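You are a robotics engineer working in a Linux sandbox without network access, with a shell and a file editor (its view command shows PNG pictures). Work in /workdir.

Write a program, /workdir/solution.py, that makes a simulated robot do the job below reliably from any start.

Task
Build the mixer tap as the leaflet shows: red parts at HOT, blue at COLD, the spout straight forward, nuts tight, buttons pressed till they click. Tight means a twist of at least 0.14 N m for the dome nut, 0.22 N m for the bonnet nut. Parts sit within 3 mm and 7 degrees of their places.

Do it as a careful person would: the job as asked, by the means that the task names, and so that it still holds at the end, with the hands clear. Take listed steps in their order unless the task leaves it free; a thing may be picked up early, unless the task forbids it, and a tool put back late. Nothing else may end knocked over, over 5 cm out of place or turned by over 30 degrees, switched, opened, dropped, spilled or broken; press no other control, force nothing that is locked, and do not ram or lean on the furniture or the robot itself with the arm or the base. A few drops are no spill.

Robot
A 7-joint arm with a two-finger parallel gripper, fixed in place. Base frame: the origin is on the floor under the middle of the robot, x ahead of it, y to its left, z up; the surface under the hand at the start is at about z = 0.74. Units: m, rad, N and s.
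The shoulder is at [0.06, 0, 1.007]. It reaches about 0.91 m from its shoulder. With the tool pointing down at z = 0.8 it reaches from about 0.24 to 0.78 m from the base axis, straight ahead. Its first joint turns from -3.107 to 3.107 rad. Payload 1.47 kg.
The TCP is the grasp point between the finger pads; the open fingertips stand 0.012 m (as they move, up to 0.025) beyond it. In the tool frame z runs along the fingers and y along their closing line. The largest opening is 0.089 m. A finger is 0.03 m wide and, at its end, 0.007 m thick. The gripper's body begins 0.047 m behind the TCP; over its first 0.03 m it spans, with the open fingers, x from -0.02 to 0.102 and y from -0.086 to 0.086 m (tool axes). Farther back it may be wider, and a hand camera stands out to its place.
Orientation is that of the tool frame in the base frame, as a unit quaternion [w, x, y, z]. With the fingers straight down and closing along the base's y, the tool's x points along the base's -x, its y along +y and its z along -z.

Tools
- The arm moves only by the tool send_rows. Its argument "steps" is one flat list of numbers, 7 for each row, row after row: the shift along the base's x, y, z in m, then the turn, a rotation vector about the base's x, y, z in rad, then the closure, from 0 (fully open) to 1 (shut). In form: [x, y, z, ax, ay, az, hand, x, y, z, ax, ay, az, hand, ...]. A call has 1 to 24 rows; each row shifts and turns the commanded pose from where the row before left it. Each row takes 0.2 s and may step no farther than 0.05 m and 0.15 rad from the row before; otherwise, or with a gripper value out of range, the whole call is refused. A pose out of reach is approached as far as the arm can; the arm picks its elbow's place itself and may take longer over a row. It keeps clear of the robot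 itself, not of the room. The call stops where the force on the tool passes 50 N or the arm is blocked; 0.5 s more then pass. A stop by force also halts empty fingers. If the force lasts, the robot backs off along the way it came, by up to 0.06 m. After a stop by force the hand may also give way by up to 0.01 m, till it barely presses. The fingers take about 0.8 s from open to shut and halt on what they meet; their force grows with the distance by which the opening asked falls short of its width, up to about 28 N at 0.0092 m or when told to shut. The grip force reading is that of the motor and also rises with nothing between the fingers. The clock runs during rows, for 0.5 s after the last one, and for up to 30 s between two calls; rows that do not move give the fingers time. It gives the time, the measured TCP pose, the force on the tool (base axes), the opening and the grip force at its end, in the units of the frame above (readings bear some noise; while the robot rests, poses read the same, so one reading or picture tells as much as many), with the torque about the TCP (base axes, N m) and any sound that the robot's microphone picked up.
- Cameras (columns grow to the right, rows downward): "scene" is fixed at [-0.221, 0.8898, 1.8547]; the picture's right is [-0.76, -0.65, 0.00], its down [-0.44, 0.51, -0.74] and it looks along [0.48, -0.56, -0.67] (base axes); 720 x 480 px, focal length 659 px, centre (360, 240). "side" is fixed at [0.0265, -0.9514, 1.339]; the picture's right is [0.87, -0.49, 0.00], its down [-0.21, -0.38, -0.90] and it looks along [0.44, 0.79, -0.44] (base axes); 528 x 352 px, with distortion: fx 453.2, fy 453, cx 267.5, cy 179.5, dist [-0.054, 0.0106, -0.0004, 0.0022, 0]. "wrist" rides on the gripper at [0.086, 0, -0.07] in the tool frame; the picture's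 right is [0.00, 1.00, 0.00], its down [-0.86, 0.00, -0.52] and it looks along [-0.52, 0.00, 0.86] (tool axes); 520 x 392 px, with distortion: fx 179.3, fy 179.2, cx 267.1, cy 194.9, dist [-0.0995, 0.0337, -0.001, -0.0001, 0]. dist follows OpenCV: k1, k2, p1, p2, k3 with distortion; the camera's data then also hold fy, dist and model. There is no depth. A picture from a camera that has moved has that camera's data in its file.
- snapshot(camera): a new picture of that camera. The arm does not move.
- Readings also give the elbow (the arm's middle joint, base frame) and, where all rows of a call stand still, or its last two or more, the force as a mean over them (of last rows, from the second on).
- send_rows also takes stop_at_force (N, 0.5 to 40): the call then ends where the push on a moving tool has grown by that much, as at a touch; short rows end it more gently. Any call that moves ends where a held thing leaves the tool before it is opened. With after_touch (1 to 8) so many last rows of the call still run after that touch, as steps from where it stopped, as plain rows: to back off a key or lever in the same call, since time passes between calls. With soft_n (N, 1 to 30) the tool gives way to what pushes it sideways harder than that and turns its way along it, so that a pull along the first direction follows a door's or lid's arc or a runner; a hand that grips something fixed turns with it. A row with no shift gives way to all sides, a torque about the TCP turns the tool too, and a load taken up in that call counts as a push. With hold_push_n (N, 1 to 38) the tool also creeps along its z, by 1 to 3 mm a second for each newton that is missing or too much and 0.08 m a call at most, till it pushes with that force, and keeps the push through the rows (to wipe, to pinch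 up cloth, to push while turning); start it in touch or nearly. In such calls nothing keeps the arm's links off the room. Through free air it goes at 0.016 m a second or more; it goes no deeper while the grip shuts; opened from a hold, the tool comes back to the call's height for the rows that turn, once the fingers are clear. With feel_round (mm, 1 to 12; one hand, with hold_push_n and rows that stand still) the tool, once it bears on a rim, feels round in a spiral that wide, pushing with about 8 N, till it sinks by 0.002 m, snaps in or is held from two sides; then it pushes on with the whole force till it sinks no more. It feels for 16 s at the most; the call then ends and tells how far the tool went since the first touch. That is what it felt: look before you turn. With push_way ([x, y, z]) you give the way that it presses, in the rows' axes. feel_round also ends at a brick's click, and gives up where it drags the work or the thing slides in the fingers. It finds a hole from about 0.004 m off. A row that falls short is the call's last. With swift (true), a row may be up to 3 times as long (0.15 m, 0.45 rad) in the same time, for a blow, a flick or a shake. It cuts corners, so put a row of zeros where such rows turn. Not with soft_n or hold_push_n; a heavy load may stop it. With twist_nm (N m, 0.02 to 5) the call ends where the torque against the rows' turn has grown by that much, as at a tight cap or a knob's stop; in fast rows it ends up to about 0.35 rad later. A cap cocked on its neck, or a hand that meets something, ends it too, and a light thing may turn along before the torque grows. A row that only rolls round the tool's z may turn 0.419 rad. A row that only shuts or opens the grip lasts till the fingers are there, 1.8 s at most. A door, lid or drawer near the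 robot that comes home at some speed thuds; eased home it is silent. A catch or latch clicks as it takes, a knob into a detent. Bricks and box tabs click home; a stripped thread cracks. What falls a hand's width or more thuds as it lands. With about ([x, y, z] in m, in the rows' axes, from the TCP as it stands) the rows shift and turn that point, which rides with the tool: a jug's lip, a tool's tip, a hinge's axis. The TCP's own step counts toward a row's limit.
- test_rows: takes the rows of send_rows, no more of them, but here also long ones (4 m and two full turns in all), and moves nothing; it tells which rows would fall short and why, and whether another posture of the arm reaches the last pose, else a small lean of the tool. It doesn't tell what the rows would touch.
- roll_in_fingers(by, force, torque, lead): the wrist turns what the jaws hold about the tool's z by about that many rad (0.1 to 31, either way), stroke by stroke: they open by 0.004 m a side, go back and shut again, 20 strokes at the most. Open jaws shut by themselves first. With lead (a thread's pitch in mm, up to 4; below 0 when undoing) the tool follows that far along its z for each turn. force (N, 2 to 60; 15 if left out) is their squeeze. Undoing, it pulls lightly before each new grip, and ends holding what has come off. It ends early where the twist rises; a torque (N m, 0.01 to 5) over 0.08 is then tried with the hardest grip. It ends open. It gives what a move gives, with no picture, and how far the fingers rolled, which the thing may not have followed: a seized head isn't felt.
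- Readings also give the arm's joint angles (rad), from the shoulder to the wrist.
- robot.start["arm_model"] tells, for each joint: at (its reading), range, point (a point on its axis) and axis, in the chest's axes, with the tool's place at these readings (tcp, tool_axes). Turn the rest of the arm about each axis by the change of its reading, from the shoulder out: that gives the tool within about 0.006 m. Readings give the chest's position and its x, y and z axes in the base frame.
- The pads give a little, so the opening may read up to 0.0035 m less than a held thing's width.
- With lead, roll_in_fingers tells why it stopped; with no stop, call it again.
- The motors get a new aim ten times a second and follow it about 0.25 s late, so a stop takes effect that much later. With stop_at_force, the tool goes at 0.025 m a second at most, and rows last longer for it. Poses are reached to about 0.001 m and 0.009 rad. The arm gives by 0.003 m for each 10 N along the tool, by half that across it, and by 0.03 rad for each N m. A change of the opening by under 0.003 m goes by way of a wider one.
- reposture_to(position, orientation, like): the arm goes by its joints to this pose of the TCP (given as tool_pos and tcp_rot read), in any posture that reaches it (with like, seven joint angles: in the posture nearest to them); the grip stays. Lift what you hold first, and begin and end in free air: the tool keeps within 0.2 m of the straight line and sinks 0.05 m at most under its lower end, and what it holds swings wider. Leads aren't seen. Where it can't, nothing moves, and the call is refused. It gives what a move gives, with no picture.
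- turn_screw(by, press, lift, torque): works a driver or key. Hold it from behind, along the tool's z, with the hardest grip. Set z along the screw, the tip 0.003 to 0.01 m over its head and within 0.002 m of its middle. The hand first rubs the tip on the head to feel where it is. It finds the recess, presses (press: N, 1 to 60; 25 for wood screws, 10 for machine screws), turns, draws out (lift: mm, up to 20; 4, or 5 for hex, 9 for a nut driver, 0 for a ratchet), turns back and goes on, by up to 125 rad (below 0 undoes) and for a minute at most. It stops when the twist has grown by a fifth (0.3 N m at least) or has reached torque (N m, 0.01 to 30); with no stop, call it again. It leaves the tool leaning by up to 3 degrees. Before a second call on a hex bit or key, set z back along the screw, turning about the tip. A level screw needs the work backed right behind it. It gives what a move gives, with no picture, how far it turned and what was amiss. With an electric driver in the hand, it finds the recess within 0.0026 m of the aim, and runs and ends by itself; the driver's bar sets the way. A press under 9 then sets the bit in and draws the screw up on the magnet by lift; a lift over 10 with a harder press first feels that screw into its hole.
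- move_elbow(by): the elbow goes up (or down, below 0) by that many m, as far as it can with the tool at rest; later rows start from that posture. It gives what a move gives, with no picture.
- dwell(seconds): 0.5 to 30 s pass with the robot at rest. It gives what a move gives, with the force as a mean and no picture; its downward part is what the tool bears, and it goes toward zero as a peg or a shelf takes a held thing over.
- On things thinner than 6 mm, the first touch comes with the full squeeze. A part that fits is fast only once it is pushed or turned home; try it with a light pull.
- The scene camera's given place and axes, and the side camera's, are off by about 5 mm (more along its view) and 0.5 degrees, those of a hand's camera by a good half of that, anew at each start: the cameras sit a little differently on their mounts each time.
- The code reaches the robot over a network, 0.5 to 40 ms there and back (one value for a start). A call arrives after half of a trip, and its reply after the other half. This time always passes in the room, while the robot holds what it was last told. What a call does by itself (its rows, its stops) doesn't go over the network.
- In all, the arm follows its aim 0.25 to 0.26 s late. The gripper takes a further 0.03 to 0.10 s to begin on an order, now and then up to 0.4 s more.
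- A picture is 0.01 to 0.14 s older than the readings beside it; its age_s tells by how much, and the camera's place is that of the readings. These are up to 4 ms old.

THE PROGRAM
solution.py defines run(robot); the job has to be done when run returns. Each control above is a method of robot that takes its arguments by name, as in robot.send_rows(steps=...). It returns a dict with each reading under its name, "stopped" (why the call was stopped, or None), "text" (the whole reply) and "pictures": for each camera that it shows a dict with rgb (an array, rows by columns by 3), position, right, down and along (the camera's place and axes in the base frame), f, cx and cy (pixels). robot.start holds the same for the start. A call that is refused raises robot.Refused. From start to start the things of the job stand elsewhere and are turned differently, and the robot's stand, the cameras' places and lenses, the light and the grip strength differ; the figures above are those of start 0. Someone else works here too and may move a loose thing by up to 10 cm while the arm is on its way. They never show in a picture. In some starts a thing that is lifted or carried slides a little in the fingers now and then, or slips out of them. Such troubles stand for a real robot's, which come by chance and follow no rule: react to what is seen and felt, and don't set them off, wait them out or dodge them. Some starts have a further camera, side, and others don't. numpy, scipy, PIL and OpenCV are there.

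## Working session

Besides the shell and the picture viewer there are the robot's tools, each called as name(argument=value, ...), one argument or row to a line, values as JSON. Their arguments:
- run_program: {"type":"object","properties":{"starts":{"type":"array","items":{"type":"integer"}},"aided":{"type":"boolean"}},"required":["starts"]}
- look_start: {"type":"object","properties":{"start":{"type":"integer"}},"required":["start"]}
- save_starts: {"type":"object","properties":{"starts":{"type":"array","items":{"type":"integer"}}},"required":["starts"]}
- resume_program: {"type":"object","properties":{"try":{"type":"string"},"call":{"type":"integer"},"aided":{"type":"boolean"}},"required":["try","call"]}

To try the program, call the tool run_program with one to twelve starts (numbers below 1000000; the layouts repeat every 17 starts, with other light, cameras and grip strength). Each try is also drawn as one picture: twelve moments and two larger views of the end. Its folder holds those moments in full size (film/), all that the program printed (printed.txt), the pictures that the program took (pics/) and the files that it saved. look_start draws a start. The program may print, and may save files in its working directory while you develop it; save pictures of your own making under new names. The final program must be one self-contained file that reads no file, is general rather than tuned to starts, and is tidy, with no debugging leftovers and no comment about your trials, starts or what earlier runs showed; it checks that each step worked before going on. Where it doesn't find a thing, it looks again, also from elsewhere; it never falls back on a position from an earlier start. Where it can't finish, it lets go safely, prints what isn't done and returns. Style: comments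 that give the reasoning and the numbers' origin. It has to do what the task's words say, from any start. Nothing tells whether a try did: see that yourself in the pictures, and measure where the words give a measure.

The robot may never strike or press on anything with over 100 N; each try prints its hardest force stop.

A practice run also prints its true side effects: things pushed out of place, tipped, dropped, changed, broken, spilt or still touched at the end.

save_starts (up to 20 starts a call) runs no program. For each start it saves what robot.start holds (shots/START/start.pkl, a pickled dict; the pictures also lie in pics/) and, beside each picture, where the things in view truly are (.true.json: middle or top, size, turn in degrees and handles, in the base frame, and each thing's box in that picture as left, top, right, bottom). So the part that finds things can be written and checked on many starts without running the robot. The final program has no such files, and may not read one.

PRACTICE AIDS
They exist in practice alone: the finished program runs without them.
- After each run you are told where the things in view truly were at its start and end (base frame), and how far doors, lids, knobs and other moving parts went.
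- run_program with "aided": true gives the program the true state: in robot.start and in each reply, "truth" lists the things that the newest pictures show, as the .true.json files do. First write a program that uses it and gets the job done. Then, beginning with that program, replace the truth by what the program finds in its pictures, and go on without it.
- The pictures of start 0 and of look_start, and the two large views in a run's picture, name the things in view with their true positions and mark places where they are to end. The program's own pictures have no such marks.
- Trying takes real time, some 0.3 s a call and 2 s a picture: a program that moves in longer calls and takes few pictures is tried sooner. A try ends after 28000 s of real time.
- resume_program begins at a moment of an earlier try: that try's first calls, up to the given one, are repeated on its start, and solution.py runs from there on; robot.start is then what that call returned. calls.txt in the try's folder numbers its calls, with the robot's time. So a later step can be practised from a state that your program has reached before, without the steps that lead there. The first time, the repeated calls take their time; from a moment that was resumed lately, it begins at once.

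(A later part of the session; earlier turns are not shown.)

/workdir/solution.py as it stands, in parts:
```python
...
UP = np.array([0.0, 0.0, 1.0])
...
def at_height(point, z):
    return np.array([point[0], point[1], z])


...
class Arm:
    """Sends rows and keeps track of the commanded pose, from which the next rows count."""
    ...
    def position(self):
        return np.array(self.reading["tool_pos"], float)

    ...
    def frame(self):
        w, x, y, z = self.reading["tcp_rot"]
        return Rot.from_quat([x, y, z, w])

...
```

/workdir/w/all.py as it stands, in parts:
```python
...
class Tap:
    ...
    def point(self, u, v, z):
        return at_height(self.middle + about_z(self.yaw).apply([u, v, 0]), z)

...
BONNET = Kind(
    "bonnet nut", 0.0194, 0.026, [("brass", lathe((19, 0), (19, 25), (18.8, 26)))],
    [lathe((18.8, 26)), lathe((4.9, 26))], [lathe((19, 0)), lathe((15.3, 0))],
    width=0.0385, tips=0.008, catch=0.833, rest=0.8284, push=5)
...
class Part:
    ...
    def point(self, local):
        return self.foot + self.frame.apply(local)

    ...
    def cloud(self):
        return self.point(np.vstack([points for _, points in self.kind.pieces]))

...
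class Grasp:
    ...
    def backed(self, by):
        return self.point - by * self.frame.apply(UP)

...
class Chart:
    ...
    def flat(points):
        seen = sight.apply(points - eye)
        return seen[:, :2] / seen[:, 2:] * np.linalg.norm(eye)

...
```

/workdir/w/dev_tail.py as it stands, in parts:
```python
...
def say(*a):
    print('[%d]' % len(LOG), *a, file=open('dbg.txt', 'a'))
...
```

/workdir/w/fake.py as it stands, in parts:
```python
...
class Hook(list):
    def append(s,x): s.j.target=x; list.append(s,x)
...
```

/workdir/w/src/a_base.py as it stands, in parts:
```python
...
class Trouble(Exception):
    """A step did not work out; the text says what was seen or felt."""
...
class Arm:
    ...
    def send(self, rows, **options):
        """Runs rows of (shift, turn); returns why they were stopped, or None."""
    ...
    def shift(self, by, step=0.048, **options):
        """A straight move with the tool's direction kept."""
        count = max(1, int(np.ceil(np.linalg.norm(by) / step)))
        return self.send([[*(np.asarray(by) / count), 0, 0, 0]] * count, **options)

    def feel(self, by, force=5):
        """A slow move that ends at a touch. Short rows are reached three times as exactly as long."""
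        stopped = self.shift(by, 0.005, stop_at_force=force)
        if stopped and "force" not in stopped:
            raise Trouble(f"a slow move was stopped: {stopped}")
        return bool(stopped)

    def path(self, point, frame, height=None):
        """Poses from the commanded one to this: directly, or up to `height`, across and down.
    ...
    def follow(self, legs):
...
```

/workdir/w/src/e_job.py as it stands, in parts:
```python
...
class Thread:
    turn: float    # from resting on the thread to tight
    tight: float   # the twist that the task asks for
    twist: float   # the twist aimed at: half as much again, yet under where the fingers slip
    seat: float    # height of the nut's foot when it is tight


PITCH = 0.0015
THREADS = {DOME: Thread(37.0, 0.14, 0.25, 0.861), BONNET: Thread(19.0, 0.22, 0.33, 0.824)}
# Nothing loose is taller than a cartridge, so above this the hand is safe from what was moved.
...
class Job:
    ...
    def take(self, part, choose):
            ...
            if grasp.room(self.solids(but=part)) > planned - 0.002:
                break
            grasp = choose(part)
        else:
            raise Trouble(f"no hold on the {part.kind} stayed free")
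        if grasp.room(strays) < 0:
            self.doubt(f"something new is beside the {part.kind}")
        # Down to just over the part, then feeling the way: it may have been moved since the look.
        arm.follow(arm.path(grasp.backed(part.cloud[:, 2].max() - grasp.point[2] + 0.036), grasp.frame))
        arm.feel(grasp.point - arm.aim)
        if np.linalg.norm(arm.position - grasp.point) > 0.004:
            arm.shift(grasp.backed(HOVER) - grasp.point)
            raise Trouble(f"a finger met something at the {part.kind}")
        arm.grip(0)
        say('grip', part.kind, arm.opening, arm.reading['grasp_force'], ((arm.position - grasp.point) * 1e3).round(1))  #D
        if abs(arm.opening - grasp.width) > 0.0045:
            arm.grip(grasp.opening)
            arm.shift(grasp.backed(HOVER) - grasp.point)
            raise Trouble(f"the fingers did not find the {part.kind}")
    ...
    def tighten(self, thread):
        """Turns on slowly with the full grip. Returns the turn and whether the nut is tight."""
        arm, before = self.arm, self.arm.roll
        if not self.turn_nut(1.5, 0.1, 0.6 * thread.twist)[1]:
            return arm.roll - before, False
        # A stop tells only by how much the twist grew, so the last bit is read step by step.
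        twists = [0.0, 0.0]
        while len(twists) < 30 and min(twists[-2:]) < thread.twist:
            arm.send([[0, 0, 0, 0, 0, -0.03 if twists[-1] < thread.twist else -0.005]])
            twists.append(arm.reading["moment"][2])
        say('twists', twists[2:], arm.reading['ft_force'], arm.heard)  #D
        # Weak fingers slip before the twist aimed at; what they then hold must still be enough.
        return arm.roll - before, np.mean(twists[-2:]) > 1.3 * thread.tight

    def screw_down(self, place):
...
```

```bash
cd /workdir/w && python3 - <<'E'
def sub(f,a,b,n=1):
    s=open(f).read(); assert s.count(a)>=1,(f,a); open(f,'w').write(s.replace(a,b,n))
A='src/a_base.py'; E='src/e_job.py'
sub(A,'''    def feel(self, by, force=5):
        """A slow move that ends at a touch. Short rows are reached three times as exactly as long."""
        stopped = self.shift(by, 0.005, stop_at_force=force)
        if stopped and "force" not in stopped:
            raise Trouble(f"a slow move was stopped: {stopped}")
        return bool(stopped)
''','''    def feel(self, by, force=5, **options):
        """A slow move that ends at a touch; returns whether it did.

        Short rows are reached to half a mm, three times as exactly as long ones. So the reading then
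        also puts right the record of the commanded pose, which each stop upsets a little.
        """
        stopped = self.shift(by, 0.005, stop_at_force=force, **options)
        if stopped and "force" not in stopped:
            raise Trouble(f"a slow move was stopped: {stopped}")
        if not stopped:
            error = self.position - self.aim
            self.aim = self.aim + error * (1.0 if np.linalg.norm(error) > 0.002 else 0.6)
            self.aim_frame = self.frame
        return bool(stopped)
''')
sub(E,'''        arm.follow(arm.path(grasp.backed(part.cloud[:, 2].max() - grasp.point[2] + 0.036), grasp.frame))
        arm.feel(grasp.point - arm.aim)
''','''        over = part.cloud[:, 2].max() - grasp.point[2] + 0.036
        arm.follow(arm.path(grasp.backed(over + 0.008), grasp.frame))
        arm.feel(grasp.backed(over) - arm.aim)
        arm.follow(arm.path(grasp.backed(over), grasp.frame))
        arm.feel(grasp.point - arm.aim)
''')
sub(E,'''        twists = [0.0, 0.0]
        while len(twists) < 30 and min(twists[-2:]) < thread.twist:
            arm.send([[0, 0, 0, 0, 0, -0.03 if twists[-1] < thread.twist else -0.005]])
            twists.append(arm.reading["moment"][2])
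        say('twists', twists[2:], arm.reading['ft_force'], arm.heard)  #D
        # Weak fingers slip before the twist aimed at; what they then hold must still be enough.
        return arm.roll - before, np.mean(twists[-2:]) > 1.3 * thread.tight
''','''        # Where the pads slip, they catch again on the nut's next flat.
        for _ in range(40):
            arm.send([[0, 0, 0, 0, 0, -0.03]])
            say('twist', arm.reading['moment'][2], arm.heard)  #D
            if arm.reading["moment"][2] >= thread.twist:
                return arm.roll - before, True
        return arm.roll - before, False
''')
sub(E,'''    tight: float   # the twist that the task asks for
    twist: float   # the twist aimed at: half as much again, yet under where the fingers slip
''','''    twist: float   # a good half more than the task asks for, in N m
''')
sub(E,'Thread(37.0, 0.14, 0.25, 0.861), BONNET: Thread(19.0, 0.22, 0.33, 0.824)','Thread(37.5, 0.24, 0.861), BONNET: Thread(19.0, 0.34, 0.824)')
E
grep -E "tap |== fit|grip|in hand|lower|released" ../runs/018_start14/dbg.txt | head -24 | cut -c1-140; sed -n '1,3p;44,50p' ../runs/018_start14/calls.txt | cut -c1-150
```

```text
[8] tap Tap(middle=array([0.6004, 0.1295, 0.    ]), yaw=-0.0007242346901232749) [ 3.7017 -0.359  -5.1204  1.3573 -3.1667  3.7768] 0.88959660
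[28] == fit bearing ring 0
[33] grip bearing ring 0.0367 22.8 [ 0.5  0.1 -1. ]
[35] in hand bearing ring [-1.7 -0.   1.6] 0.80 TRUE [1.  0.1 0.3] tilt 0
[38] lower bearing ring (0, 0) 3 above rest 37.2 err [-0.9 -0.4] [-0.2, 0.8, -0.4] 
[41] lower bearing ring (0, 0) 3 above rest 41.2 err [0.4 0. ] [0.4, -0.4, -0.2] 
[44] lower bearing ring (1.2, 0) 3 above rest 21.3 err [-0.6 -0.7] [0.1, -0.7, -0.3] 
[45] lower bearing ring (1.2, 0) 4.5 above rest 0.1 err [-0.8 -0.7] [0.3, -1.5, 0.9] 
[47] released 
[47] == fit spout 0
[52] grip spout 0.0161 23.1 [ 0.4 -0.5  1.2]
[61] grip spout 0.0159 22.9 [2.1 0.1 0.8]
[64] in hand spout [-0.  -0.   0.4] 0.64 TRUE [ 1.2 -0.2 -0.2] tilt 0
[67] lower spout (0, 0) 5 above rest 32.8 err [ 1.4 -0.1] [-0.3, 0.7, -1.6] 
[70] lower spout (0, 0) 5 above rest 30.1 err [-0.5  0.2] [0.1, -0.7, -1.6] 
[73] lower spout (1.2, 0) 5 above rest 32.0 err [0.5 0.6] [0.6, -0.6, -2.3] 
[76] lower spout (-1.2, 0) 5 above rest 28.5 err [-0.4  0.2] [0.0, 0.5, -1.4] 
[79] lower spout (0, 1) 5 above rest 29.7 err [-0.9 -0.2] [0.7, -0.3, -0.2] 
[82] lower spout (0, -1) 5 above rest 27.8 err [-1.6  0.5] [-1.6, -1.3, -0.7] 
[85] lower spout (2.4, 0) 5 above rest 30.4 err [-1.2 -0. ] [-0.3, -0.7, -1.4] 
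[88] lower spout (-2.4, 0) 5 above rest 13.5 err [0.4 0.6] [0.6, 0.1, -2.5] 
[89] lower spout (-2.4, 0) 7.5 above rest 13.4 err [0.4 0.5] [-1.6, 1.1, -1.1] 
[90] lower spout (-2.4, 0) 10 above rest 13.2 err [0.5 0.4] [-1.3, 1.2, -1.0] 
[97] released 
1 2.9 s send_rows
2 2.9 s snapshot
3 5.5 s send_rows
44 75.8 s send_rows
45 77.7 s send_rows
46 78.7 s send_rows
47 79.8 s send_rows
48 83.0 s send_rows
49 83.1 s snapshot
50 85.0 s send_rows
```

```bash
cd /workdir/w && cat > ex2.py <<'E'

def run(robot):
    arm=Arm(robot); arm.closure=1.0
    arm.feel(-.003*UP); ring=arm.opening>.03; home=arm.aim.copy()
    def truth():
        r=robot.snapshot(camera='wrist')
        for t in r['truth']:
            if ('bear' if ring else 'spout') in t['name'] and t['centre'][2]>.85: return (np.array(t['centre'])-arm.position).round(4),t['tilt'],t['foot_top_z']
    t=truth(); say(t); foot=t[2][0]-arm.position[2]
    hole=np.array([.6004,.1295,0])-at_height(t[0],0)-(0 if ring else np.array([.0712,0,0]))
    top=.866-foot
    for name,opt in (('soft1',dict(soft_n=1.0)),('soft2',dict(soft_n=2.0)),('plain',{})):
      for force in ((4,7) if ring else (5,8)):
        o=[]
        for x,y in ((0,0),(1.3,0),(0,1.3),(-1.3,0),(0,-1.3)):
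            arm.feel(at_height(hole,top)+[x*.001,y*.001,0]-arm.aim,20)
            t0=arm.reading['time']; p0=arm.position
            try:
                s=arm.shift(-.033*UP,.005,stop_at_force=force,**opt)
            except robot.Refused as e: say('refused',e); break
            o.append('%.0f%s'%(1e3*(.859-arm.position[2]-foot),'s' if s else '')+str(((arm.position-p0)[:2]*1e3).round(1)))
            if x==1.3 and force<6: say(arm.reading['text'][-330:],arm.reading['time']-t0)
            if opt: arm.aim,arm.aim_frame=arm.position,arm.frame
            arm.feel((top-arm.aim[2])*UP,25)
        say(name,force,*o,truth(),(arm.frame.apply(UP)).round(3))
E
cat src/*.py ex2.py dev_tail.py > ../solution.py
```

```text
(no output)
```

resume_program(
  try="018_start14",
  call=35,
  aided=true,
)

```text
start 14: the program ran to its end; ended at 182 s after 98 calls; force stops 0; side effects: mixer ring is still touched; picture: runs/019_start14/film.png
truly, at the start (base frame, m): bearing ring middle [0.499, 0.188, 0.745], turned 54.0 degrees; swing spout middle [0.618, -0.235, 0.763], turned 79.0 degrees; valve cartridge middle [0.337, 0.213, 0.777], turned -122.0 degrees; bell cover middle [0.46, 0.376, 0.755], turned -124.0 degrees; three-wing handle middle [0.696, 0.213, 0.75], turned 118.0 degrees; valve cartridge middle [0.671, 0.337, 0.777], turned 30.0 degrees; bell cover middle [0.71, 0.047, 0.755], turned -119.0 degrees; three-wing handle middle [0.472, -0.12, 0.75], turned -75.0 degrees; dome nut middle [0.361, 0.144, 0.75], turned -45.0 degrees; bonnet nut middle [0.479, 0.292, 0.753], turned -62.0 degrees; index button middle [0.576, 0.325, 0.746], turned -38.0 degrees; bonnet nut middle [0.479, -0.049, 0.753], turned -138.0 degrees; index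 button middle [0.44, 0.509, 0.746], turned -92.0 degrees
truly, at the end (base frame, m): bearing ring middle [0.6, 0.128, 0.874], turned -9.0 degrees; swing spout middle [0.618, -0.235, 0.763], turned 79.0 degrees; valve cartridge middle [0.337, 0.213, 0.777], turned -122.0 degrees; bell cover middle [0.46, 0.376, 0.755], turned -124.0 degrees; three-wing handle middle [0.696, 0.213, 0.75], turned 118.0 degrees; valve cartridge middle [0.671, 0.337, 0.777], turned 30.0 degrees; bell cover middle [0.71, 0.047, 0.755], turned -119.0 degrees; three-wing handle middle [0.472, -0.12, 0.75], turned -75.0 degrees; dome nut middle [0.361, 0.144, 0.75], turned -45.0 degrees; bonnet nut middle [0.479, 0.292, 0.753], turned -62.0 degrees; index button middle [0.576, 0.325, 0.746], turned -38.0 degrees; bonnet nut middle [0.479, -0.049, 0.753], turned -138.0 degrees; index button middle [0.44, 0.509, 0.746], turned -92.0 degrees; tap leaflet middle [0.865, 0.095, 0.873], turned -92.0 degrees; cartridge block middle [0.645, 0.44, 0.751], turned -90.0 degrees
```

resume_program(
  try="018_start14",
  call=64,
  aided=true,
)

```text
start 14: the program ran to its end; ended at 236 s after 98 calls; force stops 0; side effects: mixer spout is still touched; picture: runs/020_start14/film.png
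truly, at the start (base frame, m): bearing ring middle [0.499, 0.188, 0.745], turned 54.0 degrees; swing spout middle [0.618, -0.235, 0.763], turned 79.0 degrees; valve cartridge middle [0.337, 0.213, 0.777], turned -122.0 degrees; bell cover middle [0.46, 0.376, 0.755], turned -124.0 degrees; three-wing handle middle [0.696, 0.213, 0.75], turned 118.0 degrees; valve cartridge middle [0.671, 0.337, 0.777], turned 30.0 degrees; bell cover middle [0.71, 0.047, 0.755], turned -119.0 degrees; three-wing handle middle [0.472, -0.12, 0.75], turned -75.0 degrees; dome nut middle [0.361, 0.144, 0.75], turned -45.0 degrees; bonnet nut middle [0.479, 0.292, 0.753], turned -62.0 degrees; index button middle [0.576, 0.325, 0.746], turned -38.0 degrees; bonnet nut middle [0.479, -0.049, 0.753], turned -138.0 degrees; index button middle [0.44, 0.509, 0.746], turned -92.0 degrees
truly, at the end (base frame, m): bearing ring middle [0.6, 0.131, 0.821], turned -7.0 degrees; swing spout middle [0.529, 0.13, 0.878], turned -90.0 degrees; valve cartridge middle [0.337, 0.213, 0.777], turned -122.0 degrees; bell cover middle [0.46, 0.376, 0.755], turned -124.0 degrees; three-wing handle middle [0.696, 0.213, 0.75], turned 118.0 degrees; valve cartridge middle [0.671, 0.337, 0.777], turned 30.0 degrees; bell cover middle [0.71, 0.047, 0.755], turned -119.0 degrees; three-wing handle middle [0.472, -0.12, 0.75], turned -75.0 degrees; dome nut middle [0.361, 0.144, 0.75], turned -45.0 degrees; bonnet nut middle [0.479, 0.292, 0.753], turned -62.0 degrees; index button middle [0.576, 0.325, 0.746], turned -38.0 degrees; bonnet nut middle [0.479, -0.049, 0.753], turned -138.0 degrees; index button middle [0.44, 0.509, 0.746], turned -92.0 degrees; tap leaflet middle [0.865, 0.095, 0.873], turned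 -92.0 degrees; cartridge block middle [0.645, 0.44, 0.751], turned -90.0 degrees
```

```bash
cd /workdir/runs && for d in $(ls -d 0* | tail -2); do echo $d; cut -c1-330 $d/dbg.txt | grep -v -E "^(chest|elbow|joint|opening|grasp|moment|ft_f)" | head -40; done
```

```text
019_start14
[2] (array([ 0.0002,  0.0016, -0.0208]), 0, [0.893, 0.903])
[7] 0.0043, 1.2589]
stopped in row 4: the force on the tool changed by as much as was asked; the commanded pose now lies on the row's line, as far along as the tool got 1.2000000000000028
[18] soft1 4 2s[-0.7 -0.3] 2s[-0.5  1.1] 26[0.2 0.2] 2s[ 0.6 -0.1] 1s[-0.1  0.2] (array([ 0.    ,  0.0017, -0.0203]), 3, [0.866, 0.878]) [-0.007 -0.001 -1.   ]
[34] soft1 7 3s[-0.4  0. ] 2s[-0.1  0.1] 3s[ 0.1 -0.5] 26[0.1 0.8] 3s[-0.1  1. ] (array([ 0.0001,  0.0012, -0.0201]), 5, [0.865, 0.879]) [-0.004  0.001 -1.   ]
[39] 0.0086, 1.2605]
stopped in row 4: the force on the tool changed by as much as was asked; the commanded pose now lies on the row's line, as far along as the tool got 1.2000000000000028
[50] soft2 4 25s[-0.8  0.6] 2s[-0.7  0.4] 26[-0.2  0.2] 14s[0.1 0.8] 3s[0.1 0.8] (array([-0.0001,  0.0011, -0.0203]), 6, [0.865, 0.88]) [-0.004  0.001 -1.   ]
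[66] soft2 7 26[0.7 1.1] 2s[ 0.  -0.1] 27[-0.1 -0.2] 26[0.2 0.3] 3s[0.3 1. ] (array([ 0.    ,  0.0019, -0.0203]), 6, [0.865, 0.88]) [ 0.     0.003 -1.   ]
[71] 0.0044, 1.2606]
stopped in row 4: the force on the tool changed by as much as was asked; the commanded pose now lies on the row's line, as far along as the tool got 1.4000000000000057
[82] plain 4 26[0.8 1. ] 3s[-1.3 -0.6] 15s[0.4 0. ] 3s[ 0.4 -0.5] 4s[-0.1  1.4] (array([ 0.0004,  0.0011, -0.0193]), 6, [0.865, 0.88]) [-0.001  0.001 -1.   ]
[98] plain 7 26[-0.2  1.1] 3s[0.  0.4] 26[-0.6 -0.4] 25[0.6 1. ] 25[-0.8  2. ] (array([ 0.0001,  0.0012, -0.0192]), 7, [0.866, 0.882]) [-0.003  0.    -1.   ]
[98] END time 182.3 wall 207.86161851882935
020_start14
[2] (array([-0.0281,  0.0003, -0.0097]), 0, [0.894, 0.941])
[7] 33, 0.0299, 1.2822]
stopped in row 4: the force on the tool changed by as much as was asked; the commanded pose now lies on the row's line, as far along as the tool got 1.0999999999999943
[18] soft1 5 3s[-0.2  0.6] 1s[-0.3  0.2] 26[0.7 0.2] 26[0.3 1. ] 3s[0.5 1.4] (array([-0.0286,  0.0001, -0.0107]), 2, [0.863, 0.915]) [ 0.002  0.01  -1.   ]
[34] soft1 8 26[-0.7  0.7] 4s[-1.   0.5] 6s[-0.4 -0.2] 20s[0.5 1.2] 9s[-0.5  0.1] (array([-0.0293,  0.    , -0.0153]), 13, [0.841, 0.928]) [ 0.006  0.012 -1.   ]
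[39] 0308, 1.278]
stopped in row 5: the force on the tool changed by as much as was asked; the commanded pose now lies on the row's line, as far along as the tool got 1.5
[50] soft2 5 9s[-0.1  0.1] 9s[-1.1 -0.1] 11s[-0.5 -1. ] 13s[-0.2 -0.2] 14s[-0.4  0.3] (array([-0.0291,  0.0007, -0.0204]), 25, [0.822, 0.939]) [ 0.006  0.012 -1.   ]
[66] soft2 8 17s[-0.4  0.1] 8s[-0.1  0.1] 17s[-0.4  0.4] 19s[ 0.1 -0.7] 17s[-0.2  0. ] (array([-0.0282,  0.0006, -0.0215]), 28, [0.815, 0.941]) [ 0.022  0.012 -1.   ]
[71] 0.0315, 1.2779]
stopped in row 5: the force on the tool changed by as much as was asked; the commanded pose now lies on the row's line, as far along as the tool got 1.5
[82] plain 5 17s[ 0.4 -0.5] 6s[ 0.2 -0.5] 17s[-0.3  1. ] 19s[-1.   0.5] 18s[-0.5 -0.6] (array([-0.028 ,  0.0008, -0.0216]), 28, [0.816, 0.942]) [ 0.022  0.012 -1.   ]
[98] plain 8 17s[ 0.9 -0.4] 7s[0.3 0.8] 18s[0.2 0.7] 24[-0.6  1.5] 18s[-1.6  0.5] (array([-0.0283,  0.    , -0.0215]), 28, [0.815, 0.941]) [ 0.022  0.012 -1.   ]
[98] END time 236.1 wall 211.3283371925354
```

```bash
cd /workdir/w; ls; ls ../runs | tail -5; cat mk.sh; wc -l src/*.py; cat src/a_base.py
```

```text
all.py
ba.py
ba2.py
base.py
base2.py
bf.py
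bf2.py
bodies.json
cal.py
cal0.npy
cam_fb.py
dbg.sh
dev_tail.py
dv.py
e1.py
e10.py
e11.py
e2.py
e3.py
e4.py
e5.py
e6.py
e7.py
e8.py
e9.py
ef.py
ex1.py
ex2.py
f2.py
fake.py
fb.py
geo.py
help2.py
hs.py
lay.pkl
leaf.png
lg.py
m1.py
m2.py
m3.py
m4.py
m_scene0.png
m_scene12.png
m_scene6.png
m_wrist.png
m_wrist2.png
mk.sh
mklay.py
mkset.py
mont.py
src
src_v1
src_v2
st.py
stub.py
t.png
t1.py
t2.png
t2.py
t3.py
t4.py
t5.py
t6.py
t7.py
t8.py
t9.py
tp.py
tr.py
018_start27
018_start28
018_start32
019_start14
020_start14
#!/bin/bash
cd /workdir/w
case $1 in
 stub) cat src/*.py stub.py dev_tail.py > ../solution.py;;
 dev) cat src/*.py dev_tail.py > ../solution.py;;
 final) cat src/*.py | grep -v '#D$' > ../solution.py;;
esac
python3 -m py_compile ../solution.py && wc -l ../solution.py
  239 src/a_base.py
  216 src/b_view.py
  404 src/c_parts.py
  284 src/d_see.py
  529 src/e_job.py
 1672 total
"""Builds the mixer tap in the leaflet's order.

The hand's camera does all fine looking. It is first calibrated on the tap body, whose shape is
known. Then the table is surveyed, and each part is looked at again just before it is taken.
Lengths are in m, angles in rad, forces in N, all in the base frame unless a comment says otherwise.
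"""
from dataclasses import dataclass, replace
from functools import cached_property, lru_cache
from itertools import product

import cv2
import numpy as np
from scipy.optimize import least_squares, linear_sum_assignment
from scipy.spatial.transform import Rotation as Rot

TABLE = 0.74
UP = np.array([0.0, 0.0, 1.0])


class Trouble(Exception):
    """A step did not work out; the text says what was seen or felt."""


# ---------------------------------------------------------------------------------------------
# Geometry
# ---------------------------------------------------------------------------------------------

def wrap(angle):
    return (angle + np.pi) % (2 * np.pi) - np.pi


def heading(angle):
    """Level unit vector(s) at that angle from x."""
    return np.stack([np.cos(angle), np.sin(angle), np.zeros(np.shape(angle))], -1)


def about_z(angle):
    return Rot.from_rotvec(angle * UP)


def at_height(point, z):
    return np.array([point[0], point[1], z])


def level_gap(a, b):
    return float(np.hypot(a[0] - b[0], a[1] - b[1]))


def circle(centre, radius, count):
    """Points on a level circle, and the outward direction at each."""
    outward = heading(np.arange(count) * 2 * np.pi / count)
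    return np.asarray(centre) + radius * outward, outward


# ---------------------------------------------------------------------------------------------
# The arm
# ---------------------------------------------------------------------------------------------

SHOULDER = np.array([0.06, 0.0, 1.007])
ARM_LENGTH = 0.645   # shoulder to wrist centre; the arm model gives 0.649 when it is stretched
FULL_OPENING = 0.0885
FINGERS_DOWN = Rot.from_matrix(np.diag([1.0, -1.0, -1.0]))
# Joint 7 reads about azimuth minus face and ends at +-3.05; the rest is left for the elbow's swing.
ROLL_LIMIT = 2.7


def azimuth(point):
    return np.arctan2(point[1] - SHOULDER[1], point[0] - SHOULDER[0])


def tool_frame(face, lean=0.0, towards=None):
    """Fingers down with the camera on the side `face`, then swung by `lean` towards `towards`."""
    towards = face if towards is None else towards
    return Rot.from_rotvec(lean * heading(towards - np.pi / 2)) * about_z(face) * FINGERS_DOWN


def face_of(frame):
    _, _, z, w = (frame * FINGERS_DOWN.inv()).as_quat()
    return wrap(2 * np.arctan2(z, w))


def tip_length(opening):
    """How far the fingertips stand beyond the TCP: they move on an arc (measured on the table)."""
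    return np.interp(opening, [0, 0.018, 0.036, 0.0525, 0.0708, FULL_OPENING],
                     [0.0244, 0.0253, 0.0245, 0.0225, 0.0185, 0.0123])


def wrist_centre(point, frame):
    """By the arm model it is 0.247 behind the TCP and 0.076 aside, in the plane of the arm."""
    along = frame.apply(UP)
    outward = heading(azimuth(point - 0.247 * along))
    aside = outward - along * (outward @ along)
    return point - 0.247 * along - 0.076 * aside / np.linalg.norm(aside)


def stretch(point, frame):
    return np.linalg.norm(wrist_centre(point, frame) - SHOULDER)


def reachable(point, frame):
    """Not too far, not so near that the arm is in its own way, and within joint 7's range."""
    return (stretch(point, frame) <= ARM_LENGTH
            and (wrist_centre(point, frame) - SHOULDER) @ heading(azimuth(point)) > 0.13
            and abs(wrap(azimuth(point) - face_of(frame))) < ROLL_LIMIT)


class Arm:
    """Sends rows and keeps track of the commanded pose, from which the next rows count."""

    def __init__(self, robot):
        self.robot = robot
        self.reading = robot.start
        self.aim, self.aim_frame = self.position, self.frame
        self.closure = 0.0
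        self.heard = ""

    @property
    def position(self):
        return np.array(self.reading["tool_pos"], float)

    @property
    def frame(self):
        w, x, y, z = self.reading["tcp_rot"]
        return Rot.from_quat([x, y, z, w])

    @property
    def opening(self):
        return self.reading["opening"]

    @property
    def roll(self):
        """Azimuth minus face of the commanded pose, counted on as joint 7 does."""
        joint = self.reading["joint angles"][6]
        return joint + wrap(azimuth(self.aim) - face_of(self.aim_frame) - joint)

    def send(self, rows, **options):
        """Runs rows of (shift, turn); returns why they were stopped, or None."""
        rows = np.array(rows, float)
        for first in range(0, len(rows), 24):
            batch = rows[first:first + 24]
            steps = np.column_stack([batch, np.full(len(batch), self.closure)])
            self.reading = self.robot.send_rows(steps=steps.ravel().tolist(), **options)
            text, stopped = self.reading["text"], self.reading["stopped"]
            self.heard += " ".join(line for line in text.split("\n") if line.startswith("heard"))
            shift = batch[:, :3].sum(0)
            if "row's line" in text and shift.any():
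                way = shift / np.linalg.norm(shift)
                self.aim = self.aim + way * (way @ (self.position - self.aim))
            elif stopped or "measured one" in text or "out of reach" in text:
                self.aim, self.aim_frame = self.position, self.frame
                return stopped or "out of reach"
            else:
                self.aim = self.aim + shift
                for row in batch:
                    self.aim_frame = Rot.from_rotvec(row[3:]) * self.aim_frame
            if stopped:
                return stopped
        return None

    def shift(self, by, step=0.048, **options):
        """A straight move with the tool's direction kept."""
        count = max(1, int(np.ceil(np.linalg.norm(by) / step)))
        return self.send([[*(np.asarray(by) / count), 0, 0, 0]] * count, **options)

    def feel(self, by, force=5, **options):
        """A slow move that ends at a touch; returns whether it did.

        Short rows are reached to half a mm, three times as exactly as long ones. So the reading then
        also puts right the record of the commanded pose, which each stop upsets a little.
        """
        stopped = self.shift(by, 0.005, stop_at_force=force, **options)
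        if stopped and "force" not in stopped:
            raise Trouble(f"a slow move was stopped: {stopped}")
        if not stopped:
            error = self.position - self.aim
            self.aim = self.aim + error * (1.0 if np.linalg.norm(error) > 0.002 else 0.6)
            self.aim_frame = self.frame
        return bool(stopped)

    def path(self, point, frame, height=None):
        """Poses from the commanded one to this: directly, or up to `height`, across and down.

        They run round the robot, not past it, and roll the way that keeps joint 7 off its ends.
        """
        face, start = face_of(self.aim_frame), self.aim
        swing = azimuth(point) - azimuth(start)
        turn = swing - (wrap(azimuth(point) - face_of(frame)) - self.roll)
        tilt_now = about_z(-face) * self.aim_frame
        tilt = (about_z(-face - turn) * frame * tilt_now.inv()).as_rotvec()
        radii = level_gap(start, SHOULDER), level_gap(point, SHOULDER)
        levels = (start[2], point[2]) if height is None else (height, height)
        length = np.linalg.norm([radii[1] - radii[0], swing * max(radii), levels[1] - levels[0]])
        count = int(np.ceil(max(length / 0.047, np.hypot(turn, np.linalg.norm(tilt)) / 0.14, 1)))
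        across = []
        for t in np.linspace(0, 1, count + 1):
            outward, radius = heading(azimuth(start) + t * swing), np.interp(t, (0, 1), radii)
            place = at_height(SHOULDER + radius * outward, np.interp(t, (0, 1), levels))
            turned = about_z(face + t * turn) * Rot.from_rotvec(t * tilt) * tilt_now
            while stretch(place, turned) > ARM_LENGTH:   # the higher it goes, the less far it reaches
                place = place - 0.003 * outward
            across.append((place, turned))

        def leg(a, b, held):
            return [(p, held) for p in np.linspace(a, b, int(np.linalg.norm(b - a) / 0.045) + 2)]

        # A corner is in the list twice; the pause keeps the lagging arm from cutting it.
        up = leg(start, across[0][0], self.aim_frame) if height is not None else [(start, self.aim_frame)]
        down = leg(across[-1][0], point, frame) if height is not None else [(point, frame)]
        return up, across, down

    def follow(self, legs):
        poses = [pose for leg in legs for pose in leg]
        rows = []
        for (p, a), (q, b) in zip(poses, poses[1:]):
            count = int(np.linalg.norm(q - p) / 0.0495) + 1
            rows += [np.concatenate([q - p, (b * a.inv()).as_rotvec()]) / count] * count
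        moving = np.abs(rows).max(1) > 1e-6
        stopped = self.send([row for i, row in enumerate(rows)
                             if moving[i] or (i and moving[i - 1] and moving[i:].any())] or rows[:1])
        if stopped:
            raise Trouble(f"a free move was stopped: {stopped}")

    def raise_elbow(self):
        """Brings the elbow back into the plane of the arm, where joints 3 and 5 read nil."""
        self.reading = self.robot.reposture_to(
            position=self.reading["tool_pos"], orientation=self.reading["tcp_rot"],
            like=[azimuth(self.aim), 0, 0, 1.7, 0, 1.7, wrap(self.roll)])
        self.aim, self.aim_frame = self.position, self.frame

    def set_opening(self, opening):
        """Takes effect with the next rows."""
        self.closure = float(np.clip(1 - opening / FULL_OPENING, 0, 1))

    def grip(self, opening):
        """Moves only the fingers; 0 shuts them with their full force."""
        self.set_opening(opening)
        self.send(np.zeros((1, 6)))
```

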